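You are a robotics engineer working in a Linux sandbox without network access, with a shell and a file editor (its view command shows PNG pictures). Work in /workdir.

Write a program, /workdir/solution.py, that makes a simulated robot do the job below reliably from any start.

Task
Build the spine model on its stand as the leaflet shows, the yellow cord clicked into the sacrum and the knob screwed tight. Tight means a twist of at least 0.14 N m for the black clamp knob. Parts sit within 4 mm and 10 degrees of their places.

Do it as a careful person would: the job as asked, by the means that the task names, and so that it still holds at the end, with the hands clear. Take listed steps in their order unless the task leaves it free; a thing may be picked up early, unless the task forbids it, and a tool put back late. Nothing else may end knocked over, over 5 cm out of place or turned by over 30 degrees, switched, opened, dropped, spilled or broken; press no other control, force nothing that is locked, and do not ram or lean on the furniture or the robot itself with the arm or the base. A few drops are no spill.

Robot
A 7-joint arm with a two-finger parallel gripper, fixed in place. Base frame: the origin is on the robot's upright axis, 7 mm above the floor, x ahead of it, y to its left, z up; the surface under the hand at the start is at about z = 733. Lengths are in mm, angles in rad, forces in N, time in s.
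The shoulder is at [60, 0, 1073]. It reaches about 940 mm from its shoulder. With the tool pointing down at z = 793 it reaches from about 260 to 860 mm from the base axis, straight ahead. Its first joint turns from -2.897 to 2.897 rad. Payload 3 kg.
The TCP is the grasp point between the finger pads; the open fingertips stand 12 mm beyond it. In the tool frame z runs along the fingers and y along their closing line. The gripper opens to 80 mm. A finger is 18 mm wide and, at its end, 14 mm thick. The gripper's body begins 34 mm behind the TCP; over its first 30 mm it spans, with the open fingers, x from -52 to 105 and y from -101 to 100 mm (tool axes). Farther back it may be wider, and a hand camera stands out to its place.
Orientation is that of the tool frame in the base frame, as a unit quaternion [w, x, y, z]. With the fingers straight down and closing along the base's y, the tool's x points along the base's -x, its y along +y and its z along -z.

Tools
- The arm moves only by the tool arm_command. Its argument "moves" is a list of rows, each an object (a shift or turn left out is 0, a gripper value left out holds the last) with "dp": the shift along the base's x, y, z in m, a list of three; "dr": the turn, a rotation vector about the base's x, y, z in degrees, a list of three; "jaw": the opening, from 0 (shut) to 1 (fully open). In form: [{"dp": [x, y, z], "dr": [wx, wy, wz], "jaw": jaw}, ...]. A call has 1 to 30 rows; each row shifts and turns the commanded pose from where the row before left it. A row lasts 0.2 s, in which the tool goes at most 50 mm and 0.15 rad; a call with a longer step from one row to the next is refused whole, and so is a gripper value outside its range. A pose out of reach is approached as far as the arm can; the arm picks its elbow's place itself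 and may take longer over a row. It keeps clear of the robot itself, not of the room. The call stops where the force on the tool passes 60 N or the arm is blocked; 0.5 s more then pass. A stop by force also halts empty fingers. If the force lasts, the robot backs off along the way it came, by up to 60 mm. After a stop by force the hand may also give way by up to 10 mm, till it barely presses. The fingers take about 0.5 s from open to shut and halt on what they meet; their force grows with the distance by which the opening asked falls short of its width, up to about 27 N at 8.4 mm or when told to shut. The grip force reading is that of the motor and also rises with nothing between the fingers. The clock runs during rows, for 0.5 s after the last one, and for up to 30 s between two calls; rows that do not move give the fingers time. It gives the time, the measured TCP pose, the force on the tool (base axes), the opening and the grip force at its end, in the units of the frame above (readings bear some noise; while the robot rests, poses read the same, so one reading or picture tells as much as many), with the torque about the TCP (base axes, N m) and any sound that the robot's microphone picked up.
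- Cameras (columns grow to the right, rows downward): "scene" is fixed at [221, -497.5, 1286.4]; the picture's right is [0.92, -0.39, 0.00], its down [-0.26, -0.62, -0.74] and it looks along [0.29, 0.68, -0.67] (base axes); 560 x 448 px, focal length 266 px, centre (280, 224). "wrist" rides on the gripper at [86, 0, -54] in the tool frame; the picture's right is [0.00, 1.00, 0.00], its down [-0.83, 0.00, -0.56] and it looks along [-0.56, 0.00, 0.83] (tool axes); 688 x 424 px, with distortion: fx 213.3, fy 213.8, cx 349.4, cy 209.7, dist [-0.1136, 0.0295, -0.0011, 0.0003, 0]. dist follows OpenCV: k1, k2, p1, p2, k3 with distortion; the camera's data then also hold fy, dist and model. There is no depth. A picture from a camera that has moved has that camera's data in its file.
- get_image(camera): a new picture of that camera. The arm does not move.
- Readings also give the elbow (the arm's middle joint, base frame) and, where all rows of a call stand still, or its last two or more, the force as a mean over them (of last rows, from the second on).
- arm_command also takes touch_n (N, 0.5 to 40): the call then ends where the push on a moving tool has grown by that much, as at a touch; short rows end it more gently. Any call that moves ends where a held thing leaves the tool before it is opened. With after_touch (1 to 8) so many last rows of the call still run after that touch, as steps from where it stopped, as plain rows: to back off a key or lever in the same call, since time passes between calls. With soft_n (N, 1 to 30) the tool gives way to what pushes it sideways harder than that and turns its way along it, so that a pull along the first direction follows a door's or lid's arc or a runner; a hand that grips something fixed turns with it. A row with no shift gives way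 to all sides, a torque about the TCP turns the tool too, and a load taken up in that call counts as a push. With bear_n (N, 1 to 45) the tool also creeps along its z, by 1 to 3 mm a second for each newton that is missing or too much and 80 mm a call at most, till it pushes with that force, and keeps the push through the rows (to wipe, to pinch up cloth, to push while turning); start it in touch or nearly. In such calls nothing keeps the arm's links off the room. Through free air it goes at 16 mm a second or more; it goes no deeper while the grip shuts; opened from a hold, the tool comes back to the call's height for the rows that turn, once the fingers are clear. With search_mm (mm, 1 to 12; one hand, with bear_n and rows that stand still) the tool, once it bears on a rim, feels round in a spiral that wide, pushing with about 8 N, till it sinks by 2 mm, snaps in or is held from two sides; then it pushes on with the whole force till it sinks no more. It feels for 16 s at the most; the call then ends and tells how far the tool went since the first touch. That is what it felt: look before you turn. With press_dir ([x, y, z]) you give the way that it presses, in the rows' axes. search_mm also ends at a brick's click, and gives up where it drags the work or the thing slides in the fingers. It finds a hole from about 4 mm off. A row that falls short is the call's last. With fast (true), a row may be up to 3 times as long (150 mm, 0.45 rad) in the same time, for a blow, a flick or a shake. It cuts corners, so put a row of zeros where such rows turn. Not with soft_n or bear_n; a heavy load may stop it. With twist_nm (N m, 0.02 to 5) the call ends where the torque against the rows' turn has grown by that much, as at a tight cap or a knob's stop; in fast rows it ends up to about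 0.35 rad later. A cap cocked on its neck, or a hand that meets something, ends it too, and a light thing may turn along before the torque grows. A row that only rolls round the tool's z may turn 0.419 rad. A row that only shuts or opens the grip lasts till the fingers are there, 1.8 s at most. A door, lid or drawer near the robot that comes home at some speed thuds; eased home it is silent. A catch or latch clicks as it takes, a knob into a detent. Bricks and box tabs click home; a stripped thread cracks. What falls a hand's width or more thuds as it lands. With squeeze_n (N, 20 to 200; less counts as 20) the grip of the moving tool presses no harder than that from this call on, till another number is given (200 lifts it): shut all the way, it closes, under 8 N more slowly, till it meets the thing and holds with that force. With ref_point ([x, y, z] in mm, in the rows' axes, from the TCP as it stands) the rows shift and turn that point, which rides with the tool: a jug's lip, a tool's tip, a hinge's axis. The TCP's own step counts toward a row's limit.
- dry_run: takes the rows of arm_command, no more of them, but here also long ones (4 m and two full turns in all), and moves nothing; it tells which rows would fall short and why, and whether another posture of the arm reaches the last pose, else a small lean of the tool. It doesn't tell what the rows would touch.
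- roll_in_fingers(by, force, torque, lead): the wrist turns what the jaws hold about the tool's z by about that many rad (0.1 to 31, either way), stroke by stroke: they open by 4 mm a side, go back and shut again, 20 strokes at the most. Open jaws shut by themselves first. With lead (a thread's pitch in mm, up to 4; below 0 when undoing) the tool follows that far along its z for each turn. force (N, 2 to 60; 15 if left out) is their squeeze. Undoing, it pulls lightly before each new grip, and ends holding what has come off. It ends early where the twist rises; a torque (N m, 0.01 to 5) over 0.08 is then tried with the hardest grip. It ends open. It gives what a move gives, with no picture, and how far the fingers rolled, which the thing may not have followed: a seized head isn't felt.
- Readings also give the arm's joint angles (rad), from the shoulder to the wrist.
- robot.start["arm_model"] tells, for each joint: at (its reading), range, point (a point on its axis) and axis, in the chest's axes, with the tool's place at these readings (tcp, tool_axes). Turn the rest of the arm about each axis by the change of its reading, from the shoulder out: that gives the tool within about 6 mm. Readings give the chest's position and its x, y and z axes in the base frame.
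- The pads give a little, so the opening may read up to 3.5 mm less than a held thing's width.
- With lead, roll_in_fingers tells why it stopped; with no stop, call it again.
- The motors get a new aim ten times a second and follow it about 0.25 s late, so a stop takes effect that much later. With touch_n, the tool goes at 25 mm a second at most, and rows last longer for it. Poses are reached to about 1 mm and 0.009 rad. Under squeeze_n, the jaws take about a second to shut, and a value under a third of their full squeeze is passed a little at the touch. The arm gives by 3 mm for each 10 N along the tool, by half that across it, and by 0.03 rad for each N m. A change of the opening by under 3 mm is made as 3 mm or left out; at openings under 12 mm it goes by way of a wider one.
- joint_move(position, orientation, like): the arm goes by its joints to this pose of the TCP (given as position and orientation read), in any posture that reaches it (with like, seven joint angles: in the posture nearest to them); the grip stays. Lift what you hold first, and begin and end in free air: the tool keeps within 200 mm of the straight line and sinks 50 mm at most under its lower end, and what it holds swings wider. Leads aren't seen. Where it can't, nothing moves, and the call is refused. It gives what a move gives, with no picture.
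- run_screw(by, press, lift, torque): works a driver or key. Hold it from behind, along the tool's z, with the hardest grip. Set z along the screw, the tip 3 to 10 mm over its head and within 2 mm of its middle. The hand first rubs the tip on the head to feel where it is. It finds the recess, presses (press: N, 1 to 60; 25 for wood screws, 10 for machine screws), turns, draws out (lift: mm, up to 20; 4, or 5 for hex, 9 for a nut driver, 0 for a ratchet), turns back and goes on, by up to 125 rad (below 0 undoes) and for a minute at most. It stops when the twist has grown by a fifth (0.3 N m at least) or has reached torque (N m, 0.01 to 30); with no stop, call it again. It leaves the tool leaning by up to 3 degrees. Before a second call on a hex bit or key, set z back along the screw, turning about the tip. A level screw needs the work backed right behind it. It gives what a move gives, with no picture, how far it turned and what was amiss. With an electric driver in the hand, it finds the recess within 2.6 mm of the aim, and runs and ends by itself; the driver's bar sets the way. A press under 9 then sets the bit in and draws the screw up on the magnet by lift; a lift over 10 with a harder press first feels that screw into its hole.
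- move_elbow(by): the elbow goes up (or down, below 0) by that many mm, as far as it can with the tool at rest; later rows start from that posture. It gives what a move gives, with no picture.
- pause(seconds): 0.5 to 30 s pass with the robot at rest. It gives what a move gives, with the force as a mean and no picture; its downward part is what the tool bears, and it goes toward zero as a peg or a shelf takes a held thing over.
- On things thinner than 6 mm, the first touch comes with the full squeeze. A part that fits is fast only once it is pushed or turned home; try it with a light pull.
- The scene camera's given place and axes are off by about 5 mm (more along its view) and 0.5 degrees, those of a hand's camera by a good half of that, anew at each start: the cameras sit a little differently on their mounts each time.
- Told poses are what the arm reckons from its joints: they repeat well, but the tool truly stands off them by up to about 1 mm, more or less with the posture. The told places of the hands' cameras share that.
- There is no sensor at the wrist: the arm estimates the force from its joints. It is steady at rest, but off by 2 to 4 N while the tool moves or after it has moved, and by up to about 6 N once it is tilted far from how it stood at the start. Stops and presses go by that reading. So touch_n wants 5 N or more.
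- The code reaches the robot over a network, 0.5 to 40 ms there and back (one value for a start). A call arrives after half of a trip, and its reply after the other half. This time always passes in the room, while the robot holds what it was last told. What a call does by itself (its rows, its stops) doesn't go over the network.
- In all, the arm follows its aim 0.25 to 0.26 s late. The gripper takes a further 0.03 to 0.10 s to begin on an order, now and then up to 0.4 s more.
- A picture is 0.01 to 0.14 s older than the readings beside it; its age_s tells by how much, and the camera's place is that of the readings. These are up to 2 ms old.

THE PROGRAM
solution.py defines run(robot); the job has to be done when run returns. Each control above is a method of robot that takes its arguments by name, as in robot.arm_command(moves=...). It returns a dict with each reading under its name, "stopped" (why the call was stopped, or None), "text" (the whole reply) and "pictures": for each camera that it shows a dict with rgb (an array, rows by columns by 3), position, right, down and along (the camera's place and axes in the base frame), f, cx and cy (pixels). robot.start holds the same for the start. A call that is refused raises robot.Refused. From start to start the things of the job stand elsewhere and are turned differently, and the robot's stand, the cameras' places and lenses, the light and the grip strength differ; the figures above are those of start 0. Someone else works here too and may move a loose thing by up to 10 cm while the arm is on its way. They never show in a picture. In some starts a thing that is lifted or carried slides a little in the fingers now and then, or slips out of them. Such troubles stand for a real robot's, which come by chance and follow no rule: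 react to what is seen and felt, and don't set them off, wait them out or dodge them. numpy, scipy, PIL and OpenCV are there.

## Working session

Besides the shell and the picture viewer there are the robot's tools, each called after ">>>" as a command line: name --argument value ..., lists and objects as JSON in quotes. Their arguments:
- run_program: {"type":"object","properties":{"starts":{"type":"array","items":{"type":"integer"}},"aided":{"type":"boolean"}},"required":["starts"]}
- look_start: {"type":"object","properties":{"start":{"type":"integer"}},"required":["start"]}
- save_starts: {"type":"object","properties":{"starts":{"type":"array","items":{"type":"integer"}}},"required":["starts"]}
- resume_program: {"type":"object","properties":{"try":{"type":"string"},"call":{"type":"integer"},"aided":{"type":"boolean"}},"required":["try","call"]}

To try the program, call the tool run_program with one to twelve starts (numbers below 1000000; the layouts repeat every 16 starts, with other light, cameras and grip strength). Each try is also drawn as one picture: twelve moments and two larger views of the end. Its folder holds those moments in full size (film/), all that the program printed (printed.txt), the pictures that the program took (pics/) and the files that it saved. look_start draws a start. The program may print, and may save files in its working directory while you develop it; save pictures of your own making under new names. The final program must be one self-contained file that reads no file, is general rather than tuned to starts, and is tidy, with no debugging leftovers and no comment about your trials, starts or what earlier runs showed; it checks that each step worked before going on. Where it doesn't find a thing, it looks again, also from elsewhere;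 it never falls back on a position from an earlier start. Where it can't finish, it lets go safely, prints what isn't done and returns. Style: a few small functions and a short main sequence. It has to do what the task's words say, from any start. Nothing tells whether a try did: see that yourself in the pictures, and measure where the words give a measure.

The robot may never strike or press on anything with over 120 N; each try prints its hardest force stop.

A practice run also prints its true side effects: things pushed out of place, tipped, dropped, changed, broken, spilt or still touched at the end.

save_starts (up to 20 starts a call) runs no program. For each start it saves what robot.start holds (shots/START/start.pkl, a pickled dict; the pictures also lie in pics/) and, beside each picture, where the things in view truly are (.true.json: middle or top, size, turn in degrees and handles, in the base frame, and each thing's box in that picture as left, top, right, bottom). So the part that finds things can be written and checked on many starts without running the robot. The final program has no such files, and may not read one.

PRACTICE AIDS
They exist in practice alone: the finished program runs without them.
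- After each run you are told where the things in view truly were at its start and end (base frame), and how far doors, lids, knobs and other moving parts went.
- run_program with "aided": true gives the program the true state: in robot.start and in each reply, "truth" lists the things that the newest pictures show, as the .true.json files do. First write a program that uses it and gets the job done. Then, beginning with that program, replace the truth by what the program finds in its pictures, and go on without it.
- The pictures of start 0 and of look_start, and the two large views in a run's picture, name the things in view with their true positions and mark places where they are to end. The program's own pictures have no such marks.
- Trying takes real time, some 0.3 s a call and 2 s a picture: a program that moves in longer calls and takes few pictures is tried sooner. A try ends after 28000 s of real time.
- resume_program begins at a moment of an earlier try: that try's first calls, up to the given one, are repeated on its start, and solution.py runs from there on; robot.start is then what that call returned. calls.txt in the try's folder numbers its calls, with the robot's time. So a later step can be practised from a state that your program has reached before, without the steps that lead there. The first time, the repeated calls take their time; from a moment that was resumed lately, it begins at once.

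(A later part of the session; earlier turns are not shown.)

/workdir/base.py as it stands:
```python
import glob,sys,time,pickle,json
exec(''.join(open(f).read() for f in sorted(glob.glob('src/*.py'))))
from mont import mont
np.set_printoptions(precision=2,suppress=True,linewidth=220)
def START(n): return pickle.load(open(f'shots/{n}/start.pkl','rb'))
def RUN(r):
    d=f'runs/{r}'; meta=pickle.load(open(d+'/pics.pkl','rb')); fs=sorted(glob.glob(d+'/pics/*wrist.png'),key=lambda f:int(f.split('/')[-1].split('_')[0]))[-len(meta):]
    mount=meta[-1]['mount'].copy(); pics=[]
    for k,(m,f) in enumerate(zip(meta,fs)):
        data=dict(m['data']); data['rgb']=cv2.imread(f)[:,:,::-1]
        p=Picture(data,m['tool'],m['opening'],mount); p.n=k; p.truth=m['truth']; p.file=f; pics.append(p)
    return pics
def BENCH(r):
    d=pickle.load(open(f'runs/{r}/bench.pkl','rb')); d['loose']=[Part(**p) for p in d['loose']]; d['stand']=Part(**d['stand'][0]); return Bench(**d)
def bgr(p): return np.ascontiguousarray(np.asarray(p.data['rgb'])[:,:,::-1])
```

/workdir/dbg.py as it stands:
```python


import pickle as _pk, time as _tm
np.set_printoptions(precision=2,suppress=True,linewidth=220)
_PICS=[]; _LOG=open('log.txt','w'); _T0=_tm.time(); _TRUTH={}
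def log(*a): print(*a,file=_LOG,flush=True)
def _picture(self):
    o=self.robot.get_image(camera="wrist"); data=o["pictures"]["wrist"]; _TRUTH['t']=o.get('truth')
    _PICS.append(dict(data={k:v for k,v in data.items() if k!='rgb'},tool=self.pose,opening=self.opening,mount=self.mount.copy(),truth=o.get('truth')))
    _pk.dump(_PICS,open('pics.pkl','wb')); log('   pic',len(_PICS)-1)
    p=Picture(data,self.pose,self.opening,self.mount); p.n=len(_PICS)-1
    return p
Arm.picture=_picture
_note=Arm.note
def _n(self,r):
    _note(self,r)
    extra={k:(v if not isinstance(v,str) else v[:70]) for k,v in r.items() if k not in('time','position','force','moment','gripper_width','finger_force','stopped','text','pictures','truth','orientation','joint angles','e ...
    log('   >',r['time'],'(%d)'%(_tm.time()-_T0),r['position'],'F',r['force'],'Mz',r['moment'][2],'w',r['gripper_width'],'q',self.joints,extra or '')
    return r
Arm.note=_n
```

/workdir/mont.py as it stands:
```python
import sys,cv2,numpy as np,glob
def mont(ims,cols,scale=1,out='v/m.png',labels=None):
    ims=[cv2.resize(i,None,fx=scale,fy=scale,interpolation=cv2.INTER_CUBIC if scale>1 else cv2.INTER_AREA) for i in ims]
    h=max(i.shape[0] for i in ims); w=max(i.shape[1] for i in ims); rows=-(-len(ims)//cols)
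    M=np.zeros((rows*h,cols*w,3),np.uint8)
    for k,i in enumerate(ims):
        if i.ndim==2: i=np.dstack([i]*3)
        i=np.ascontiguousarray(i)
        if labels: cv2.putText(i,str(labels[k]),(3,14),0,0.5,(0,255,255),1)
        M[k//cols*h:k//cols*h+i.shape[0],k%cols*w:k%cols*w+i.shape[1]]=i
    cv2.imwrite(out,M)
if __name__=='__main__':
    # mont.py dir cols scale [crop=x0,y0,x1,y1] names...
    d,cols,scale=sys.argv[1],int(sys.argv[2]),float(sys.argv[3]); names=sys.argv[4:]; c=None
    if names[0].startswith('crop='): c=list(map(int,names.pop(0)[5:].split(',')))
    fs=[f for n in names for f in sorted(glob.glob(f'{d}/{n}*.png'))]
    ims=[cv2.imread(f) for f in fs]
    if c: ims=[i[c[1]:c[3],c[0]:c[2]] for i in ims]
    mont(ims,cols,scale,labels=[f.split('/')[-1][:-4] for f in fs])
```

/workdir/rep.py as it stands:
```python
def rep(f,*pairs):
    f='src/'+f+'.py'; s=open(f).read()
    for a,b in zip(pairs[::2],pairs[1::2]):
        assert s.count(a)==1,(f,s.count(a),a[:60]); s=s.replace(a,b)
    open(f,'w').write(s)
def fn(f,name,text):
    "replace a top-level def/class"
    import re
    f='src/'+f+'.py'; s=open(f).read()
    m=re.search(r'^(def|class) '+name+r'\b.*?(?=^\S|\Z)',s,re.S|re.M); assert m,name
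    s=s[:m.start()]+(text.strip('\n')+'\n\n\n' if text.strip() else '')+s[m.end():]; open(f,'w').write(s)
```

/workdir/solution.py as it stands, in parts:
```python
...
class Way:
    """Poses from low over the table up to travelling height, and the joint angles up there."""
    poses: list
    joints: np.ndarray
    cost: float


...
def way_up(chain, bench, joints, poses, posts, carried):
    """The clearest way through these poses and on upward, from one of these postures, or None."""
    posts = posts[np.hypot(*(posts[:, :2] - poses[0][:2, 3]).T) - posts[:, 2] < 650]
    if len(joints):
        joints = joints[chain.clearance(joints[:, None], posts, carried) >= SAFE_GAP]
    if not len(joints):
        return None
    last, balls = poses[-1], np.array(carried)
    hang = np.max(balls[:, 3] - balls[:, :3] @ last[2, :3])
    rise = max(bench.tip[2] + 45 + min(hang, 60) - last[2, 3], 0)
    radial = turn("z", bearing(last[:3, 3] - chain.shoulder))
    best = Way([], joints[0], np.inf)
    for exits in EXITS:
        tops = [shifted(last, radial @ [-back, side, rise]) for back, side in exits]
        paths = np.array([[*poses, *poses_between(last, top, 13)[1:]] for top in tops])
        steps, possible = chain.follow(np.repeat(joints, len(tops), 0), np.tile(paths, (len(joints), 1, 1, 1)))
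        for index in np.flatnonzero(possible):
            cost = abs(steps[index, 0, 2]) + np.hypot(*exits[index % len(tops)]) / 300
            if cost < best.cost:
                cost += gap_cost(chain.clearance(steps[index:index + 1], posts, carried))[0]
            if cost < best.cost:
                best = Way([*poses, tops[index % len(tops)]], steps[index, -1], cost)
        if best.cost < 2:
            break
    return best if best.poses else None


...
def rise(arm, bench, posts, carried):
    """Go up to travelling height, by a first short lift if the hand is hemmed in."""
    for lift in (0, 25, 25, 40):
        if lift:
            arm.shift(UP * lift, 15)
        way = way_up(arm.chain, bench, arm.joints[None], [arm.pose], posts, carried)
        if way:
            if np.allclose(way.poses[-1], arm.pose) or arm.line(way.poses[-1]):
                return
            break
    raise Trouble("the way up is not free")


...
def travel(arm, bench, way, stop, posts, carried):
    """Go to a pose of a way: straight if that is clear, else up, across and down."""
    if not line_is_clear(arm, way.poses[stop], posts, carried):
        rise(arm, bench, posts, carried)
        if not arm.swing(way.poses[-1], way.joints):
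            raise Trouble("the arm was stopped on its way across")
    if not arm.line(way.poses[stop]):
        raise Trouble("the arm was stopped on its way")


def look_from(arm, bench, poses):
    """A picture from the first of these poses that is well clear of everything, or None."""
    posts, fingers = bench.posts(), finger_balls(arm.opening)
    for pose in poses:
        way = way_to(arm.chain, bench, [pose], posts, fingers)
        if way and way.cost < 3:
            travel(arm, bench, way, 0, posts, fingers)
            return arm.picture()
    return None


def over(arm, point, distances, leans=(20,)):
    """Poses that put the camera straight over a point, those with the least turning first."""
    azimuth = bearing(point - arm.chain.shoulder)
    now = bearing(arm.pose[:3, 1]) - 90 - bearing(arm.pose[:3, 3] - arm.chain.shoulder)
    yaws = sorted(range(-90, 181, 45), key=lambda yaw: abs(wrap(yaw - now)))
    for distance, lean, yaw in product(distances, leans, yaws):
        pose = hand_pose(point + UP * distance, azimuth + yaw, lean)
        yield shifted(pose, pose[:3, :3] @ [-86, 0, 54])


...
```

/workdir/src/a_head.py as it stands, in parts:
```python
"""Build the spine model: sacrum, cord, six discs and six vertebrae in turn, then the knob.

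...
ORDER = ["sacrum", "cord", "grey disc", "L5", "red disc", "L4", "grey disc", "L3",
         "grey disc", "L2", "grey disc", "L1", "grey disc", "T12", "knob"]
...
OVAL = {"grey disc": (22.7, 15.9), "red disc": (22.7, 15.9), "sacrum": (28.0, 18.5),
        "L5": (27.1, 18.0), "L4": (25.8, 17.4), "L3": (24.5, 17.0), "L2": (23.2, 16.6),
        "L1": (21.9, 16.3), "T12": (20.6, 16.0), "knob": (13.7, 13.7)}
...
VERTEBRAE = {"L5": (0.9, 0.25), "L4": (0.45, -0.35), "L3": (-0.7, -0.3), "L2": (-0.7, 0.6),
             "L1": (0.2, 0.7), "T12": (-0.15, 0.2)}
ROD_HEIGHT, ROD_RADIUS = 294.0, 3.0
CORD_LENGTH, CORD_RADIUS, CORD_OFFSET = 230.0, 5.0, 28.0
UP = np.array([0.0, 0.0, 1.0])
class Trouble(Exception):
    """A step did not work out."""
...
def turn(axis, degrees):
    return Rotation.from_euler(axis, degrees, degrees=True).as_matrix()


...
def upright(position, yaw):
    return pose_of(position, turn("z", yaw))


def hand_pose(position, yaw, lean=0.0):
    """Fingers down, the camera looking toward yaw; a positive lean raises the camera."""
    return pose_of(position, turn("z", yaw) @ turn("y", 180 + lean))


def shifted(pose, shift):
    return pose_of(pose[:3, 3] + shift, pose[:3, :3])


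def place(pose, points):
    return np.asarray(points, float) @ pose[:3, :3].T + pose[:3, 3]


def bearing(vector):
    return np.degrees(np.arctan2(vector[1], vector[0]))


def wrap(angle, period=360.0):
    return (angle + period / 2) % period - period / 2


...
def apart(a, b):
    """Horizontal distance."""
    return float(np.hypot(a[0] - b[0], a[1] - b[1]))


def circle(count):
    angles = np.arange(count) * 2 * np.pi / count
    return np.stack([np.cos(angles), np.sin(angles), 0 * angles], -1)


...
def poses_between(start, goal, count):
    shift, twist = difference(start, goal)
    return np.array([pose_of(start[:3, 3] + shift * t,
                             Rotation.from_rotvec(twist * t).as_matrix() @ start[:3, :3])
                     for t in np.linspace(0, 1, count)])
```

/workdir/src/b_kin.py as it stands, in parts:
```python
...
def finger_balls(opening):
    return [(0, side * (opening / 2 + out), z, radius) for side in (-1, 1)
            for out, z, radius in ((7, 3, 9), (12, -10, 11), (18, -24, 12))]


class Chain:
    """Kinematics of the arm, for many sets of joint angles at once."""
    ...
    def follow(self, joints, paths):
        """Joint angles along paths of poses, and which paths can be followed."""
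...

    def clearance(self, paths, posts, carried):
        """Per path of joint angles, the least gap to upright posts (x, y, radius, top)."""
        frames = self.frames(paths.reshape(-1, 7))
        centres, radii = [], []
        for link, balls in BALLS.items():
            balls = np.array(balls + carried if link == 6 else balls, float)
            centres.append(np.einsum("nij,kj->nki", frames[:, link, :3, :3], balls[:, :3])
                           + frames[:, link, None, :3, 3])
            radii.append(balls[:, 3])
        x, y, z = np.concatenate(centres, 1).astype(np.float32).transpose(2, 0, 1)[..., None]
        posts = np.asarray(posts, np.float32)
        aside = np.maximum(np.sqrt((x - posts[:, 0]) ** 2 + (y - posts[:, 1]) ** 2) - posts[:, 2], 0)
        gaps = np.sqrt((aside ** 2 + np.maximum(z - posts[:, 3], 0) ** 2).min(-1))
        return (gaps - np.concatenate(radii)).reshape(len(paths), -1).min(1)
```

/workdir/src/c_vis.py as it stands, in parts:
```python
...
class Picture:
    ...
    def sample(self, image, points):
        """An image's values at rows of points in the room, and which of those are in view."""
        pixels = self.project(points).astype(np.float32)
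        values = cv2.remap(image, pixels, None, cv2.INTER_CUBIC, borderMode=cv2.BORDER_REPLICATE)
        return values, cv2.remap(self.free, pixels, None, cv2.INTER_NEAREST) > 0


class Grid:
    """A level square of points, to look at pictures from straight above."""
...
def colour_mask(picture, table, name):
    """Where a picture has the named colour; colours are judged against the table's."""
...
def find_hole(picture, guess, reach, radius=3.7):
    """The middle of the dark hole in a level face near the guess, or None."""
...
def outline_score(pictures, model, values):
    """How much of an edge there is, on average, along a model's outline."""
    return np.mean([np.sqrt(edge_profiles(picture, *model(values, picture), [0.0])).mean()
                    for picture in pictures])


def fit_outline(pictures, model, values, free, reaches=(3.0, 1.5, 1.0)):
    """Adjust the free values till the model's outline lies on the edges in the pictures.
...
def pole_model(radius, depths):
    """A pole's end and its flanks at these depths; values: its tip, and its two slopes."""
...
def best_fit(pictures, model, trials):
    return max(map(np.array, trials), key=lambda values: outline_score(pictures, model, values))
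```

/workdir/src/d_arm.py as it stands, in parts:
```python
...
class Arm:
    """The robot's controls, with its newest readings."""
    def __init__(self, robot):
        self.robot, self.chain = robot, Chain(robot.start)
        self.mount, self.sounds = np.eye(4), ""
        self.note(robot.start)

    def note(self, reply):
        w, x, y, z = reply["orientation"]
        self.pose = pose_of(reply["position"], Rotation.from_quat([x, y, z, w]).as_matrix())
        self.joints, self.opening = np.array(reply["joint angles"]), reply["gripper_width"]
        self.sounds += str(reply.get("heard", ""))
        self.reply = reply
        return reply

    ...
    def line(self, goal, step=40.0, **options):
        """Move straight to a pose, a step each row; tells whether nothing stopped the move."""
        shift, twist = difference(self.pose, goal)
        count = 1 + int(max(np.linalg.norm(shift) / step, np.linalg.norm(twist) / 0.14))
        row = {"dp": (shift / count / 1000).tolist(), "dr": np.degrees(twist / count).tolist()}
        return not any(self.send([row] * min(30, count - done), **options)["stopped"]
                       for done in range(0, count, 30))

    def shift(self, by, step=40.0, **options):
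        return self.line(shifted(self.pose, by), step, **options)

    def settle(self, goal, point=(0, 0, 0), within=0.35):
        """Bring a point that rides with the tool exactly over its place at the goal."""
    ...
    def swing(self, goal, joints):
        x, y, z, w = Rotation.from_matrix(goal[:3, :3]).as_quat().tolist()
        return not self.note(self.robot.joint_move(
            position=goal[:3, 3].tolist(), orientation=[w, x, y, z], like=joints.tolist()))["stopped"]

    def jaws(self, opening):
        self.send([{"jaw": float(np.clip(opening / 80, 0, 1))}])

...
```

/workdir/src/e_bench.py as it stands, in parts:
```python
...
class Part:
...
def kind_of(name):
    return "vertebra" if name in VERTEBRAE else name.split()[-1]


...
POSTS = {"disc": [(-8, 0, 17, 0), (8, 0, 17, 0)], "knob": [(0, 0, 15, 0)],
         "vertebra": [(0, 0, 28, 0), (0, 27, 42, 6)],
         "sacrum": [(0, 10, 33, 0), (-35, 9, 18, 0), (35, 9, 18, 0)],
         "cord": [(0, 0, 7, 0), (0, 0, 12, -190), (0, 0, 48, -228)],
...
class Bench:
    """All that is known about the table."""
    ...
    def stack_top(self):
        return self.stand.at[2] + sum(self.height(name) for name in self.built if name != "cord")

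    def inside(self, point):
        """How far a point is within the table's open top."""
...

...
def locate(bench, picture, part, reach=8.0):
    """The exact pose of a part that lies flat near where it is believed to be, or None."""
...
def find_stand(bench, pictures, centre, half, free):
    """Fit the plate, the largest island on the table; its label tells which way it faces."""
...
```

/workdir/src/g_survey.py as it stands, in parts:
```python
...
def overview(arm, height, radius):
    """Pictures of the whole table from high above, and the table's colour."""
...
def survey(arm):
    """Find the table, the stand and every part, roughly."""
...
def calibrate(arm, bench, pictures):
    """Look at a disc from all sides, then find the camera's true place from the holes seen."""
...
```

```bash
cd /workdir && python - <<'E'
from rep import *
s=open('src/c_vis.py').read()
open('src/c_vis.py','w').write(s.rstrip('\n')+'''


def fit_pole(pictures, guess, radius, depths, free):
    """The tip and slopes of the pole that ends near the guess, and the share of edges found."""
    model, end = pole_model(radius, depths), pole_model(radius, [])
    values = best_fit(pictures, model, ([*at, 0, 0] for at in Grid(guess, 8, 0.8).points.reshape(-1, 3)))
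    values, _ = fit_outline(pictures, model, values, free, (1.5, 1.0))
    levels = np.arange(-7, 12.1, 0.25)
    scores = np.array([outline_score(pictures, end, values + [0, 0, z, 0, 0]) for z in levels])
    values[2] += levels[np.argmax(scores[:-20] - np.maximum(scores[10:-10], scores[20:]))]
    return fit_outline(pictures, model, values, free, (0.8,))


''')
rep('b_kin','''    def clearance(self, paths, posts, carried):
        """Per path of joint angles, the least gap to upright posts (x, y, radius, top)."""
        frames = self.frames(paths.reshape(-1, 7))
''','''    def clearance(self, joints, posts, carried):
        """Per set of joint angles, the least gap to upright posts (x, y, radius, top)."""
        frames = self.frames(joints)
''','''.reshape(len(paths), -1).min(1)''','''.min(1)''','''            radii.append(balls[:, 3])
''','''            radii.append(balls[:, 3] + (8 if link < 6 else 0))
''')
rep('d_arm','''        self.mount, self.sounds = np.eye(4), ""
''','''        self.mount, self.sounds = np.eye(4), ""
        self.load = []  # balls that cover the held part
''')
E
cat > src/f_plan.py <<'E'
# ---------------------------------------------------------------- getting about

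SAFE_GAP, ROOMY_GAP = 2.0, 15.0
# Where the hand may leave the table's airspace: so far toward the robot, so far to the left.
EXITS = [[(0, 0), (60, 0), (130, 0), (220, 0)],
         [(back, side) for back in (-70, 0, 90, 200) for side in (-170, -80, 80, 170)] + [(-80, 0)]]


@dataclass
class Way:
    """Poses from low over the table up to travelling height, and the joint angles up there."""
    poses: list
    joints: np.ndarray
    cost: float


def gap_cost(gap):
    return np.inf if gap < SAFE_GAP else max(ROOMY_GAP - gap, 0) ** 2 / 30


def way_up(chain, bench, joints, poses, posts, opening, load=()):
    """The clearest way through these poses and on upward, from one of these postures, or None.

    The load counts only past the given poses, where it has come free."""
    posts = posts[np.hypot(*(posts[:, :2] - poses[0][:2, 3]).T) - posts[:, 2] < 650]
    fingers, given, last = finger_balls(opening), len(poses), poses[-1]
    if len(joints):
        joints = joints[chain.clearance(joints, posts, fingers) >= SAFE_GAP]
    if not len(joints):
        return None
    carried = fingers + list(load)
    hang = max(radius - last[2, :3] @ (x, y, z) for x, y, z, radius in carried)
    rise = max(bench.tip[2] + 45 + hang - last[2, 3], 0)
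    radial = turn("z", bearing(last[:3, 3] - chain.shoulder))
    best = Way([], joints[0], np.inf)
    for exits in EXITS:
        shifts = [radial @ [-back, side, rise] for back, side in exits]
        paths = np.array([poses + [shifted(last, shift * (k / 16) ** 2) for k in range(2, 17)] for shift in shifts])
        steps, possible = chain.follow(np.repeat(joints, len(exits), 0), np.tile(paths, (len(joints), 1, 1, 1)))
        for index in np.flatnonzero(possible):
            cost = np.abs(steps[index, :, 2]).max() ** 2 + np.hypot(*exits[index % len(exits)]) / 300
            if cost >= best.cost:
                continue
            low = chain.clearance(steps[index, :given], posts, fingers).min()
            high = chain.clearance(steps[index, given:], posts, carried)
            cost += gap_cost(low) / 2 + gap_cost(high.min()) / 2 + gap_cost(high[3:].min())
            if cost < best.cost:
                best = Way([*poses, paths[index % len(exits), -1]], steps[index, -1], cost)
        if best.cost < 3:
            break
    return best if best.poses else None


def way_to(chain, bench, poses, posts, opening, load=()):
    postures = chain.postures(poses[0], (0, 0.35, -0.35, 0.8, -0.8, 1.3, -1.3))
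    return way_up(chain, bench, postures, poses, posts, opening, load)


def rise(arm, bench):
    """Go up to travelling height, by a first short lift if the hand is hemmed in."""
    for lift in (0, 25, 25, 40):
        if lift:
            arm.shift(UP * lift, 15)
        way = way_up(arm.chain, bench, arm.joints[None], [arm.pose], bench.posts(), arm.opening, arm.load)
        if way:
            if np.allclose(way.poses[-1], arm.pose, atol=2) or arm.line(way.poses[-1]):
                return
            break
    raise Trouble("the way up is not free")


def line_is_clear(arm, bench, poses):
    """Whether the hand can go straight to the first pose, and then on through the others."""
    path = np.array([[*poses_between(arm.pose, poses[0], 30), *poses]])
    (steps,), (possible,) = arm.chain.follow(arm.joints[None], path)
    posts, fingers = bench.posts(), finger_balls(arm.opening)
    gaps = arm.chain.clearance(steps[:30], posts, fingers + arm.load)
    return (possible and np.abs(steps[29:, 2]).max() < 0.6
            and gaps.min() >= max(min(ROOMY_GAP, gaps[0], gaps[-1]), SAFE_GAP)
            and arm.chain.clearance(steps[30:], posts, fingers).min() >= SAFE_GAP)


def travel(arm, bench, way):
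    """Go to the highest of a way's given poses: straight if that is clear, else over the top."""
    if not line_is_clear(arm, bench, way.poses[-2::-1]):
        rise(arm, bench)
        if not arm.swing(way.poses[-1], way.joints):
            raise Trouble("the arm was stopped on its way across")
    if not arm.line(way.poses[-2]):
        raise Trouble("the arm was stopped on its way")


def look_from(arm, bench, poses):
    """A picture from the first of these poses that is well clear of everything, or None."""
    posts = bench.posts()
    for pose in poses:
        way = way_to(arm.chain, bench, [pose], posts, arm.opening, arm.load)
        if way and way.cost < 2:
            travel(arm, bench, way)
            return arm.picture()
    return None


def camera_at(position, yaw, lean):
    pose = hand_pose(position, yaw, lean)
    return shifted(pose, pose[:3, :3] @ [-86, 0, 54])


def over(arm, point, distances):
    """Poses that put the camera straight over a point, those with the least turning first."""
    azimuth = bearing(point - arm.chain.shoulder)
    now = bearing(arm.pose[:3, 1]) - 90 - bearing(arm.pose[:3, 3] - arm.chain.shoulder)
    yaws = sorted(range(-90, 181, 45), key=lambda yaw: abs(wrap(yaw - now)) + abs(yaw) / 2)
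    for distance, lean, yaw in product(distances, (20, 35), yaws):
        yield camera_at(point + UP * distance, azimuth + yaw, lean)


def look_round(arm, bench, tip, count):
    """Pictures of a pole's tip from so many sides, a quarter turn apart."""
    azimuth, pictures = bearing(tip - arm.chain.shoulder), []
    for side in (-90, 0, 90, 180)[::1 if arm.joints[6] > -0.8 else -1]:
        yaws = azimuth + side + np.array([0, 20, -20])
        pictures += filter(None, [look_from(arm, bench, (
            camera_at(tip + turn("z", yaw) @ [-45, 0, height], yaw, lean)
            for height, lean, yaw in product((75, 110, 150), (0, -12, 20), yaws)))])
        if len(pictures) == count:
            break
    if len(pictures) < 2:
        raise Trouble("there is no room to look from two sides")
    return pictures


E
cat > src/h_find.py <<'E'
def measure_rod(arm, bench):
    pictures = look_round(arm, bench, bench.tip, 4)
    plate = find_stand(bench, pictures, bench.stand.at, 240, [0, 1, 3])
    moved = apart(plate, bench.stand.at) > 12
    bench.stand = Part("stand", plate[:3], plate[3])
    bench.tip[:2] = plate[:2]
    if moved:
        return measure_rod(arm, bench)
    values, share = fit_pole(pictures, bench.tip, ROD_RADIUS * bench.scale, np.arange(3, 60, 1.5), [0, 1])
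    log('rod', plate, bench.tip, values, share)
    if share > 0.4 and apart(values, plate) < 3:
        bench.tip = values[:3]
        bench.scale = (bench.tip[2] - bench.z) / ROD_HEIGHT
    bench.stand.at = np.append(bench.tip[:2], bench.z + bench.height("stand"))


def measure_cord(arm, bench, guess, length):
    """The top of the upright cord near the guess, or None."""
    pictures = look_round(arm, bench, guess, 3)
    values, share = fit_pole(pictures, guess, CORD_RADIUS * bench.scale, np.geomspace(16, length, 30), [0, 1, 3, 4])
    log('cord', guess, values[:3], values[3:] * 230, share)
    yellow = [picture.sample(colour_mask(picture, bench.colour, "yellow") * 1.0,
                             [values[:3] - np.outer(range(5, 60), UP)])[0].mean() for picture in pictures]
    return values[:3] if share > 0.5 and np.mean(yellow) > 0.4 else None


def look_at(arm, bench, part):
    """Look closely at a part and note its exact pose; tells whether it is there."""
    if part.name == "cord":
        top = measure_cord(arm, bench, part.at, 170)
        found = top is not None and Part("cord", top)
    else:
        picture = look_from(arm, bench, over(arm, part.at, (130, 200, 300, 400)))
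        found = picture and locate(bench, picture, part, 12)
    log('look_at', part, found)
    if found:
        part.name, part.at, part.yaw = found.name, found.at, found.yaw
    return bool(found)


def search(arm, bench):
    """Look over the whole table again, and note where the loose things are now."""
    rise(arm, bench)
    pictures, _ = overview(arm, bench.z + 390, np.random.uniform(500, 650))
    raise Trouble("search")


def find(arm, bench, name):
    """The nearest loose part of that name, freshly measured."""
    for _ in range(4):
        parts = [part for part in bench.loose if part.name == name]
        part = min(parts, key=lambda p: apart(p.at, bench.stand.at), default=None)
        if not part or not look_at(arm, bench, part):
            search(arm, bench)
        elif part.name == name:
            return part
    raise Trouble(f"the {name} was not found")


E
cat > src/i_hold.py <<'E'
# ---------------------------------------------------------------- taking hold

# The TCP's y and z in the part's frame, the hand's yaws, the width between the pads (None: the
# oval's), how far the part's top may go under the tip of the rod, and a cost.
GRIPS = {"disc": [(0, 3, (0, 180), 32.8, 12, 0), (0, 3, (90, -90), 47.5, 30, 3)],
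         "vertebra": [(0, -8, (90, -90), None, 19, 0)],
         "sacrum": [(11.3, -9, (0, 180), 57, 18, 0), (29, -9, (90, -90), 30, 8, 4)],
         "cord": [(0, -16, (90, 75, 105), 10, -202, 0)],
         "knob": [(0, 1, range(0, 360, 45), 28, -10, 0)]}
TURNS = {"disc": (0, 180), "cord": range(0, 360, 30), "knob": range(0, 360, 45)}  # that change nothing
LEANS = (0, 5, -5, 12, -12, 25, -25, 40)
# Balls that cover a part, in its own frame.
BODY = {"disc": [(x, 0, -5, 17) for x in (-8, 8)], "knob": [(0, 0, -9, 16)],
        "vertebra": [(x, y, -12, 22) for x, y in ((-9, 0), (9, 0), (-24, 30), (24, 30), (0, 42))],
        "sacrum": [(x, 10, -25, 33) for x in (-24, 0, 24)],
        "cord": [(0, 0, -z, 8) for z in range(0, 231, 10)]}


@dataclass
class Hold:
    """How a part is taken, and where it goes."""
    part: Part
    grip: np.ndarray    # the tool's pose in the part's frame
    width: float
    to_part: Way
    to_goal: Way
    picture: Picture = None     # of the part in the closed fingers

    def opening(self, margin):
        return min(self.width + 2 * margin, 80)

    def in_tool(self, points):
        return place(np.linalg.inv(self.grip), points)


def length_of(bench, name):
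    return CORD_LENGTH * bench.scale if name == "cord" else bench.height(name)


def load_of(bench, part, grip):
    balls = np.array(BODY[part.kind]) * bench.scale
    return np.column_stack([place(np.linalg.inv(grip), balls[:, :3]), balls[:, 3]]).tolist()


def entry_pose(bench, name):
    """A part's pose where its lower end just meets the rod, or the cord's its socket."""
    yaw = bench.stand.yaw
    if name in VERTEBRAE:
        yaw += np.clip(wrap(bearing(bench.cord_top - bench.tip) - 90 - yaw), -6, 6)
    return upright((bench.socket if name == "cord" else bench.tip) + UP * length_of(bench, name), yaw)


def plan_hold(arm, bench, part, goals, leans):
    """The best hold that can be taken at the part and brought to a goal, or None.

    goals gives, for a grip's depth, the part's poses on the way down, the lowest first."""
    posts, scale, ways = bench.posts(without=part), bench.scale, {}

    def way(poses, opening, load):
        key = np.round(poses[0], 2).astype(str).tobytes()
        if key not in ways:
            ways[key] = way_to(arm.chain, bench, poses, posts, opening, load)
        return ways[key]

    best, least = None, np.inf
    for lean, (y, z, yaws, width, depth, base) in product(leans, GRIPS[part.kind]):
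        base += abs(lean) / 6
        width = (width or 2 * OVAL[part.name][0]) * scale
        lowest = bench.z + 1.5 + 12 * np.cos(np.radians(lean)) + 9 * np.sin(np.radians(abs(lean)))
        for yaw, stops in product(yaws, goals(depth) if base + 1.5 < least else ()):
            grip = hand_pose([0, y * scale, max(z, lowest - part.at[2])], yaw, lean)
            load = load_of(bench, part, grip)
            to_goal = way([stop @ grip for stop in stops], min(width + 12, 80), load)
            for spin in TURNS.get(part.kind, (0,)) if to_goal and base + to_goal.cost < least else ():
                grasp = upright(part.at, part.yaw + spin) @ grip
                to_part = way([shifted(grasp, UP * up) for up in (0, 30, 60)], min(width + 24, 80), load)
                if to_part and base + to_goal.cost + to_part.cost < least:
                    best, least = Hold(part, grip, width, to_part, to_goal), base + to_goal.cost + to_part.cost
    return best


def plan_fitting(arm, bench, part):
    def goals(depth):
        entry = entry_pose(bench, part.name)
        sink = length_of(bench, part.name) + depth * (bench.scale if depth < 0 else 1)
        if part.name != "cord":
            sink = min(sink, bench.tip[2] - bench.stack_top())
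        return [[shifted(entry, UP * up) for up in (-sink, 0, 22)]]
    return plan_hold(arm, bench, part, goals, LEANS[:1] if part.name == "knob" else LEANS[:5])


def free_spots(arm, bench, without):
    """Places on the table within easy reach, the roomiest first."""
    posts = bench.posts(without)
    spots = [np.append(arm.chain.shoulder[:2], bench.z) + turn("z", azimuth) @ [radius, 0, 0]
             for radius in range(400, 701, 25) for azimuth in range(-80, 81, 3)]

    def room(spot):
        gaps = np.hypot(*(posts[:, :2] - spot[:2]).T) - posts[:, 2] - 70 * (posts[:, 3] > bench.z + 70)
        return min(gaps.min(), bench.inside(spot) - 20, 90) - apart(spot, without.at) / 40
    return sorted(spots, key=room, reverse=True)


def plan_fetching(arm, bench, part):
    spots = [spot + UP * bench.height(part.name) for spot in free_spots(arm, bench, part)[:9:4]]
    stops = [[upright(spot + UP * up, part.yaw + spin) for up in (0, 30, 60)] for spot in spots for spin in (0, 180)]
    return plan_hold(arm, bench, part, lambda _: stops, LEANS)


def pick_up(arm, bench, hold):
    """Take a part and lift it clear of its neighbours."""
    part, (grasp, near, above, _) = hold.part, hold.to_part.poses
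    arm.jaws(hold.opening(12))
    travel(arm, bench, hold.to_part)
    if not still_there(bench, arm.picture(), part):
        raise Trouble(f"the {part.name} has been moved")
    arm.settle(near)
    if not arm.line(shifted(grasp, UP * 2), 5, touch_n=12):
        arm.line(above, 15)
        raise Trouble(f"the fingers met something beside the {part.name}")
    arm.settle(grasp)
    pose = grasp @ np.linalg.inv(hold.grip)
    arm.jaws(0)
    slip = (np.linalg.inv(grasp) @ arm.pose)[1, 3]
    hold.grip = np.linalg.inv(pose) @ shifted(arm.pose, -slip * arm.pose[:3, 1])
    log('grip', part.name, arm.opening, hold.width, hold.grip[:3, 3])
    if not -4.5 < arm.opening - hold.width < 2:
        arm.jaws(hold.opening(12))
        arm.line(above, 15)
        raise Trouble(f"the fingers did not close on the {part.name}")
    hold.width, hold.picture = arm.opening, arm.picture()
    bench.loose.remove(part)
    if part.name == "cord":
        bench.loose.append(Part("holder", part.at))
    arm.load = load_of(bench, part, hold.grip)
    if not arm.shift(UP * 60, 12):
        raise Trouble(f"the {part.name} did not come up")


def still_there(bench, picture, part):
    if part.name == "cord":
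        values, share = fit_outline([picture], pole_model(CORD_RADIUS * bench.scale, np.arange(16, 170, 5.0)),
                                    [*part.at, 0, 0], [0, 1], (1.5,))
        return share > 0.5
    found = locate(bench, picture, part, 4)
    log('still', part, found)
    return bool(found) and apart(found.at, part.at) < 3


def let_go(arm, hold):
    arm.jaws(hold.opening(6))
    arm.load = []


def put_down(arm, bench, hold, way):
    """Set the held part on the table at the foot of a way."""
    travel(arm, bench, way)
    arm.settle(shifted(way.poses[0], UP * 10))
    arm.line(shifted(way.poses[0], UP * -2), 1.5, touch_n=8)
    pose = arm.pose @ np.linalg.inv(hold.grip)
    let_go(arm, hold)
    hold.part.at[:2], hold.part.yaw = pose[:2, 3], bearing(pose[:3, 0])
    bench.loose.append(hold.part)
    arm.shift(UP * 60, 15)


E
cat > src/j_fit.py <<'E'
# ---------------------------------------------------------------- building

def enter(arm, bench, hold, depth):
    """Lower the held part into its fit by so much, trying all round if it lands on the rim."""
    goal = entry_pose(bench, hold.part.name) @ hold.grip
    mouth = hold.in_tool(UP * -length_of(bench, hold.part.name))
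    for offset in [np.zeros(3), *circle(6) * 1.2, *circle(12) * 2.4]:
        arm.settle(shifted(goal, offset + UP * 3.5), mouth)
        arm.shift(UP * (goal[2, 3] - depth - arm.pose[2, 3]), 1.5, touch_n=8)
        sunk = goal[2, 3] - arm.pose[2, 3]
        log('enter', hold.part.name, offset, round(sunk, 1), arm.reply['force'])
        if sunk > min(depth - 1.5, 4.5):
            return
        arm.shift(UP * (sunk + 3), 5)
    raise Trouble(f"the {hold.part.name} did not go on")


def thread(arm, bench, hold):
    """Put a part over the rod as far as the hand can go, and let it slide home."""
    enter(arm, bench, hold, 8)
    level = hold.to_goal.poses[0][2, 3]
    arm.shift(UP * (level - arm.pose[2, 3]), 3, touch_n=14)
    log('thread', hold.part.name, round(arm.pose[2, 3] - level, 1), arm.reply['force'])
    let_go(arm, hold)


def plug_cord(arm, bench, hold):
    enter(arm, bench, hold, 8)
    level, arm.sounds = hold.to_goal.poses[0][2, 3], ""
    arm.shift(UP * (level + 4 - arm.pose[2, 3]), 2, touch_n=15)
    while "snap" not in arm.sounds and "click" not in arm.sounds:
        if arm.reply["force"][2] > 50 or arm.pose[2, 3] < level - 22:
            raise Trouble("the cord did not click in")
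        arm.shift(UP * -3, 1)
    let_go(arm, hold)


def screw_knob(arm, bench, hold):
    enter(arm, bench, hold, 8)
    for _ in range(4):
        reply = arm.note(arm.robot.roll_in_fingers(by=20, force=20, torque=0.2, lead=1.0))
        log(reply["text"])
        if reply["fingers rolled"] != reply["fingers rolled"] or reply["stopped"]:
            break
    arm.load = []


def inspect(arm, bench, name):
    top = np.append(bench.tip[:2], bench.stack_top())
    if name == "cord":
        bench.cord_top = measure_cord(arm, bench, bench.socket + UP * 202 * bench.scale, 150)
    elif name == "sacrum":
        pictures = look_round(arm, bench, bench.tip, 4)
        guess = place(upright(top, bench.stand.yaw), [0, CORD_OFFSET * bench.scale, 0])
        holes = [find_hole(picture, guess, 4, 5.6 * bench.scale) for picture in pictures]
        log('socket', guess, holes)
        bench.socket = np.mean([hole for hole in holes if hole is not None], 0)
    else:
        arm.picture()


def fit(arm, bench, name):
    part = find(arm, bench, name)
    hold = plan_fitting(arm, bench, part)
    if not hold:
        hold = plan_fetching(arm, bench, part)
        if not hold:
            raise Trouble(f"the {name} is out of reach")
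        pick_up(arm, bench, hold)
        put_down(arm, bench, hold, hold.to_goal)
        return
    pick_up(arm, bench, hold)
    travel(arm, bench, hold.to_goal)
    arm.picture()
    {"cord": plug_cord, "knob": screw_knob}.get(name, thread)(arm, bench, hold)
    bench.built.append(name)
    arm.shift(UP * (bench.tip[2] + 22 - arm.pose[2, 3]), 15)
    inspect(arm, bench, name)


E
cat > x7.py <<'E'
def run(robot):
    arm=Arm(robot)
    bench,pictures=survey(arm); log(bench.z,bench.scale,bench.stand)
    calibrate(arm,bench,pictures); log(bench.z,bench.scale,bench.stand,arm.mount[:3,3],np.degrees(Rotation.from_matrix(arm.mount[:3,:3]).as_rotvec()))
    measure_rod(arm,bench)
    while len(bench.built)<len(ORDER):
        save(arm,bench); fit(arm,bench,ORDER[len(bench.built)])
    rise(arm,bench)
E
cat >> dbg.py <<'E'
def save(arm,bench):
    log('STEP',len(bench.built),'call',_CALLS[0])
    d={k:v for k,v in bench.__dict__.items()}; d['loose']=[p.__dict__ for p in bench.loose]; d['stand']=[bench.stand.__dict__]
    _pk.dump(d,open('bench.pkl','wb')); _pk.dump((d,arm.mount),open('state%d.pkl'%_CALLS[0],'wb'))
E
sed -i 's/^_PICS=\[\];/_CALLS=[-1]; _PICS=[];/; s/^def _picture(self):/def _picture(self):\n    _CALLS[0]+=1/; s/^def _n(self,r):/def _n(self,r):\n    _CALLS[0]+=1/; s/log(.   >.,r\[.time.\]/log("   >",_CALLS[0],r["time"]/' dbg.py
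cat > tp.py <<'E'
# offline planner check from the truth
from base import *
log=lambda *a:None
NAMES={'red tipped':'L5','orange tipped':'L4','green tipped':'L3','blue tipped':'L2','purple tipped':'L1','black tipped':'T12','grey spinal':'grey disc','red spinal':'red disc','model sacrum':'sacrum','yellow spinal':'cord','black clamp':'knob','model stand':'stand'}
def short(n): return NAMES.get(' '.join(n.split()[:2]))
def things(L):
    out=[]
    for f in glob.glob('shots/*/pics/*.true.json'):
        if int(f.split('/')[1])%16!=L: continue
        d=json.load(open(f)); d=d if isinstance(d,list) else d['things']
        for t in d:
            if short(t['name']) and all(apart(t['centre'],o['centre'])>20 for o in out): out.append(t)
    return out
def truth_bench(L):
    T=things(L); st=[t for t in T if t['name']=='model stand'][0]; s=st['size'][2]/294; z=st['foot_top_z'][0]
    b=Bench(None,z,s,outline=np.array([[250,-700],[1100,-700],[1100,900],[250,900]],np.float32))
    for t in T:
        n=short(t['name']); k=kind_of(n); off={'stand':-10,'sacrum':-11.3,'vertebra':-22}.get(k,0)*s
        p=Part(n,place(upright([*t['centre'][:2],z+b.height(n)],t['yaw']),[0,off,0]),t['yaw'])
        if n=='stand': b.stand=p; b.tip=np.append(p.at[:2],z+294*s)
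        else: b.loose.append(p)
    b.socket=place(b.stand.pose,np.array([0,28,50])*s); b.cord_top=b.socket+UP*202*s
    return b
class A: pass
if __name__=='__main__':
  for L in map(int,sys.argv[1:]):
    b=truth_bench(L); arm=A(); arm.chain=Chain(START(L)); out=[]; t0=time.time()
    for n in ORDER:
        ps=[p for p in b.loose if p.name==n]
        if not ps: out.append(n+':?'); b.built.append(n); continue
        p=min(ps,key=lambda p:apart(p.at,b.stand.at)); h=plan_fitting(arm,b,p); tag=''
        if not h:
            f=plan_fetching(arm,b,p); tag='F' if f else 'NOFETCH'
            if f:
                tag+='%d'%round(np.degrees(np.arcsin(f.grip[2,0]))); q=f.to_goal.poses[0]@np.linalg.inv(f.grip); p.at,p.yaw=q[:3,3],bearing(q[:3,0]); h=plan_fitting(arm,b,p)
        out.append(n[:4]+':'+tag+('/NONE' if not h else '%s%s(%.0f,%.0f)'%('l%d'%round(np.degrees(np.arcsin(h.grip[2,0]))) if abs(h.grip[2,0])>.01 else '', 'W' if abs(h.width/b.scale-47.5)<.01 or abs(h.width/b.scale-30)<.01 else '',h.to_part.cost,h.to_goal.cost)))
        b.loose.remove(p); b.built.append(n)
        if n=='cord': b.loose.append(Part('holder',p.at))
    print(L,'%ds'%(time.time()-t0),' '.join(out),flush=True)
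E
export OMP_NUM_THREADS=1 OPENBLAS_NUM_THREADS=1; python tp.py 0 1 2 3 4 5 6 7 > /tmp/a & python tp.py 8 9 10 11 12 13 14 15 > /tmp/b; wait; cat /tmp/a /tmp/b
```

```text
0 4s sacr:(0,1) cord:(0,2) grey:(1,2) L5:NOFETCH/NONE red :(0,2) L4:(0,1) grey:(0,2) L3:(0,1) grey:(0,2) L2:F25(0,1) grey:(0,2) L1:(0,1) grey:(0,2) T12:F0/NONE knob:(0,2)
1 6s sacr:(0,1) cord:(0,2) grey:(0,2) L5:(0,1) red :NOFETCH/NONE L4:(0,1) grey:(0,2) L3:(0,1) grey:(0,2) L2:NOFETCH/NONE grey:(0,2) L1:(0,1) grey:(0,2) T12:F0/NONE knob:(0,2)
2 11s sacr:(0,1) cord:l5(0,0) grey:W(0,1) L5:l12(0,1) red :(0,2) L4:(0,1) grey:(0,2) L3:l-5(9,1) grey:NOFETCH/NONE L2:(3,1) grey:(0,2) L1:(0,1) grey:NOFETCH/NONE T12:F0/NONE knob:(0,2)
3 9s sacr:l12W(0,0) cord:l-5(0,4) grey:(0,2) L5:F25(0,1) red :(0,2) L4:(0,1) grey:(0,2) L3:(0,1) grey:(0,2) L2:(0,1) grey:(0,2) L1:(0,1) grey:(0,2) T12:F0/NONE knob:F25(0,2)
4 5s sacr:(0,1) cord:(0,1) grey:l12W(3,1) L5:l5(0,1) red :(0,2) L4:(0,1) grey:(0,2) L3:F25(0,1) grey:(0,2) L2:(0,1) grey:(0,2) L1:(0,1) grey:l-12W(0,2) T12:F0/NONE knob:(0,2)
5 4s sacr:(0,1) cord:(0,1) grey:(0,2) L5:(0,1) red :(0,2) L4:(0,1) grey:(0,2) L3:(0,1) grey:NOFETCH/NONE L2:(0,1) grey:(0,2) L1:(0,1) grey:(0,2) T12:F0/NONE knob:(0,1)
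6 3s sacr:(0,1) cord:(0,1) grey:(0,2) L5:(0,1) red :(0,2) L4:(0,1) grey:(0,2) L3:(0,1) grey:(2,2) L2:(0,1) grey:l12(1,1) L1:l-12(0,1) grey:(0,2) T12:F0/NONE knob:(0,2)
7 8s sacr:(0,1) cord:(1,1) grey:l5(5,1) L5:l5(0,1) red :(0,2) L4:(0,1) grey:(1,2) L3:(0,1) grey:(0,2) L2:(0,1) grey:NOFETCH/NONE L1:(0,1) grey:(0,2) T12:F0/NONE knob:F5(0,1)
8 8s sacr:(0,1) cord:(0,1) grey:(1,2) L5:(0,1) red :(0,2) L4:(0,1) grey:(0,2) L3:(0,1) grey:(0,2) L2:(1,1) grey:NOFETCH/NONE L1:(0,1) grey:F25(0,2) T12:F0/NONE knob:(0,2)
9 6s sacr:(0,1) cord:(0,1) grey:(2,2) L5:(0,1) red :(0,2) L4:(0,1) grey:(0,2) L3:(0,1) grey:(1,2) L2:(0,1) grey:(1,2) L1:(0,1) grey:l12(0,1) T12:F5/NONE knob:F-12(1,2)
10 6s sacr:(0,1) cord:(0,1) grey:l5(1,2) L5:(2,1) red :W(3,1) L4:(0,1) grey:(0,2) L3:l5(0,1) grey:(0,2) L2:(0,1) grey:NOFETCH/NONE L1:l-12(0,1) grey:l-5(0,2) T12:F0/NONE knob:(0,2)
11 4s sacr:(0,1) cord:(0,1) grey:(0,2) L5:NOFETCH/NONE red :l12(5,2) L4:(0,1) grey:(0,2) L3:(0,1) grey:(0,2) L2:(0,1) grey:(0,2) L1:(0,1) grey:(0,2) T12:F0/NONE knob:(0,2)
12 2s sacr:(0,1) cord:(0,1) grey:(2,2) L5:(0,1) red :(0,2) L4:(0,1) grey:(0,2) L3:(0,1) grey:(0,2) L2:(1,1) grey:(1,2) L1:(0,1) grey:(0,2) T12:F0/NONE knob:(0,2)
13 1s sacr:(0,1) cord:(0,1) grey:(0,2) L5:(0,1) red :(0,2) L4:(0,1) grey:(0,2) L3:(0,1) grey:(0,2) L2:(0,1) grey:(0,2) L1:(0,1) grey:(0,2) T12:F0/NONE knob:(0,2)
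14 5s sacr:(0,1) cord:(0,1) grey:(0,2) L5:NOFETCH/NONE red :(0,2) L4:(0,1) grey:(0,2) L3:(0,1) grey:(0,2) L2:(0,1) grey:(0,2) L1:(0,1) grey:(0,2) T12:F0/NONE knob:F5(0,2)
15 6s sacr:l12(0,1) cord:(0,1) grey:(0,2) L5:(0,1) red :(0,2) L4:(0,1) grey:(0,2) L3:(0,1) grey:NOFETCH/NONE L2:(1,1) grey:(0,2) L1:(0,1) grey:(0,2) T12:F0/NONE knob:(0,2)
```

```bash
cd /workdir && python - <<'E'
from rep import *
rep('e_bench','''         "vertebra": [(0, 0, 28, 0), (0, 27, 42, 6)],
''','''         "vertebra": [(-9, 0, 19, 0), (9, 0, 19, 0), (-32, 31, 10, -3), (32, 31, 10, -3),
                      (-16, 36, 5, 5), (16, 36, 5, 5), (0, 28, 22, -3), (0, 53, 9, -3)],
''')
rep('i_hold','''# The TCP's y and z in the part's frame, the hand's yaws, the width between the pads (None: the
# oval's), how far the part's top may go under the tip of the rod, and a cost.
GRIPS = {"disc": [(0, 3, (0, 180), 32.8, 12, 0), (0, 3, (90, -90), 47.5, 30, 3)],
         "vertebra": [(0, -8, (90, -90), None, 19, 0)],
         "sacrum": [(11.3, -9, (0, 180), 57, 18, 0), (29, -9, (90, -90), 30, 8, 4)],
         "cord": [(0, -16, (90, 75, 105), 10, -202, 0)],
         "knob": [(0, 1, range(0, 360, 45), 28, -10, 0)]}
''','''# The TCP's place in the part's frame, the hand's yaws, the width between the pads (None: the
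# oval's), how far the part's top may go under the rod's tip or the socket's rim, and a cost.
GRIPS = {"disc": [((0, 0, 3), (0, 180), 32.8, 12, 0), ((0, 0, 3), (90, -90), 47.5, 29, 3)],
         "vertebra": [((0, 0, -8), (90, -90), None, 18, 0)],
         "sacrum": [((0, 11.3, -9), (0, 180), 57, 17, 0), ((0, 29, -9), (90, -90), 30, 8, 4)],
         "cord": [((0, 0, -16), (90, 75, 105), 10, -202, 0)],
         "knob": [((0, 0, -1), range(0, 360, 45), 28, -10, 0)]}
# Grips that are only good for bringing a part nearer.
ROUGH_GRIPS = {"disc": [((0, 0, 3), (30, -30, 150, -150), 37, 0, 2), ((0, 0, 3), (60, -60, 120, -120), 44, 0, 4)],
               "vertebra": [((x, 12, -8), (0, 180), 56, 0, 4) for x in (-18, 18)]
                           + [((0, 0, -6), (70, -70, 110, -110), None, 0, 3)]}
''','''def plan_hold(arm, bench, part, goals, leans):''','''def plan_hold(arm, bench, part, goals, grips, leans):''',
'''for lean, (y, z, yaws, width, depth, base) in product(leans, GRIPS[part.kind]):''','''for lean, ((x, y, z), yaws, width, depth, base) in product(leans, grips):''',
'''hand_pose([0, y * scale,''','''hand_pose([x * scale, y * scale,''',
'''depth * (bench.scale if depth < 0 else 1)''','''depth * bench.scale''',
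'''goals, LEANS[:1] if''','''goals, GRIPS[part.kind], LEANS[:1] if''',
'''lambda _: stops, LEANS)''','''lambda _: stops, GRIPS[part.kind] + ROUGH_GRIPS.get(part.kind, []), LEANS)''',
'''LEANS = (0, 5, -5, 12, -12, 25, -25, 40)''','''LEANS = (0, 5, -5, 12, -12, 22, -22, 32, 42)''')
E
export OMP_NUM_THREADS=1 OPENBLAS_NUM_THREADS=1; python tp.py 0 1 2 3 4 5 6 7 > /tmp/a & python tp.py 8 9 10 11 12 13 14 15 > /tmp/b; wait; cat /tmp/a /tmp/b | sed -E 's/ [a-zA-Z0-9]+ ?:\([012],[012]\)//g'
```

```text
0 12s L5:F22(0,0) L2:F22(0,0)
1 15s red :F32(0,2) L2:F22(0,0)
2 19s cord:l5(0,0) grey:W(0,1) L5:l12(0,1) L3:l-5(9,1) grey:F42(0,2) grey:F32(0,2)
3 13s sacr:l12W(0,0) cord:l-5(0,4) L5:F22(0,1) knob:F22(0,1)
4 3s grey:l12W(3,1) L5:l5(0,1) L3:l-12(3,1) grey:l12W(0,1) T12:(3,1)
5 8s grey:F32(0,2)
6 2s grey:l12(1,1) L1:l-12(0,1)
7 8s grey:l5(5,2) L5:l5(0,1) grey:F0(0,2) knob:F5(0,0)
8 13s grey:F22(0,2) grey:F22(0,2)
9 6s grey:l12(0,1) T12:l5(1,1) knob:F12(7,0)
10 4s grey:l5(1,2) red :W(3,0) grey:F0(0,2) L1:l-12(0,0) grey:l-5(0,2)
11 9s L5:F32(0,0) red :l12(5,1)
12 2s
13 1s
14 12s L5:F32(0,1) knob:F5(0,0)
15 5s sacr:l12(0,1) grey:F5(0,2)
```

```bash
cd /workdir && cat src/*.py dbg.py x7.py > solution.py
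```

```text
(no output)
```

>>> run_program --starts '[13]' --aided true

```text
start 13: the program crashed; ended at 647 s after 512 calls; force stops 0; side effects: none; picture: runs/012_start13/film.png
truly, at the start (base frame, mm): model stand middle [649.0, 158.0, 882.0], turned -69.0 degrees; model sacrum middle [418.0, -27.0, 764.0], turned 71.0 degrees; grey spinal disc middle [518.0, 142.0, 745.0], turned 8.0 degrees; red tipped vertebra middle [601.0, 551.0, 755.0], turned -130.0 degrees; red spinal disc middle [625.0, -17.0, 745.0], turned 112.0 degrees; orange tipped vertebra middle [428.0, 114.0, 755.0], turned 85.0 degrees; grey spinal disc middle [838.0, -134.0, 745.0], turned 20.0 degrees; green tipped vertebra middle [706.0, 382.0, 755.0], turned 81.0 degrees; grey spinal disc middle [647.0, -240.0, 745.0], turned 26.0 degrees; blue tipped vertebra middle [815.0, -6.0, 755.0], turned -45.0 degrees; grey spinal disc middle [647.0, -356.0, 745.0], turned 78.0 degrees; purple tipped vertebra middle [312.0, 250.0, 755.0], turned -2.0 degrees; grey spinal disc middle [748.0, -234.0, 745.0], turned 123.0 degrees; black tipped vertebra middle [445.0, 537.0, 755.0], turned 149.0 degrees; yellow spinal cord rod middle [742.0, -123.0, 863.0], turned 12.0 degrees; black clamp knob middle [615.0, -138.0, 749.0], turned -77.0 degrees
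truly, at the end (base frame, mm): model stand middle [649.0, 158.0, 882.0], turned -69.0 degrees; model sacrum middle [651.0, 158.0, 780.0], turned -69.0 degrees; grey spinal disc middle [640.0, 154.0, 808.0], turned -75.0 degrees; red tipped vertebra middle [660.0, 160.0, 828.0], turned -72.0 degrees; red spinal disc middle [640.0, 154.0, 843.0], turned -69.0 degrees; orange tipped vertebra middle [661.0, 159.0, 863.0], turned -77.0 degrees; yellow spinal cord rod middle [665.0, 163.0, 888.0], turned -55.0 degrees; black clamp knob middle [615.0, -138.0, 749.0], turned -77.0 degrees
Traceback (most recent call last):
  File "solution.py", line 1342, in run
    save(arm,bench); fit(arm,bench,ORDER[len(bench.built)])
                     ~~~^^^^^^^^^^^^^^^^^^^^^^^^^^^^^^^^^^^
  File "solution.py", line 1301, in fit
    pick_up(arm, bench, hold)
    ~~~~~~~^^^^^^^^^^^^^^^^^^
  File "solution.py", line 1179, in pick_up
    raise Trouble(f"the {part.name} has been moved")
<run_path>.Trouble: the knob has been moved
```

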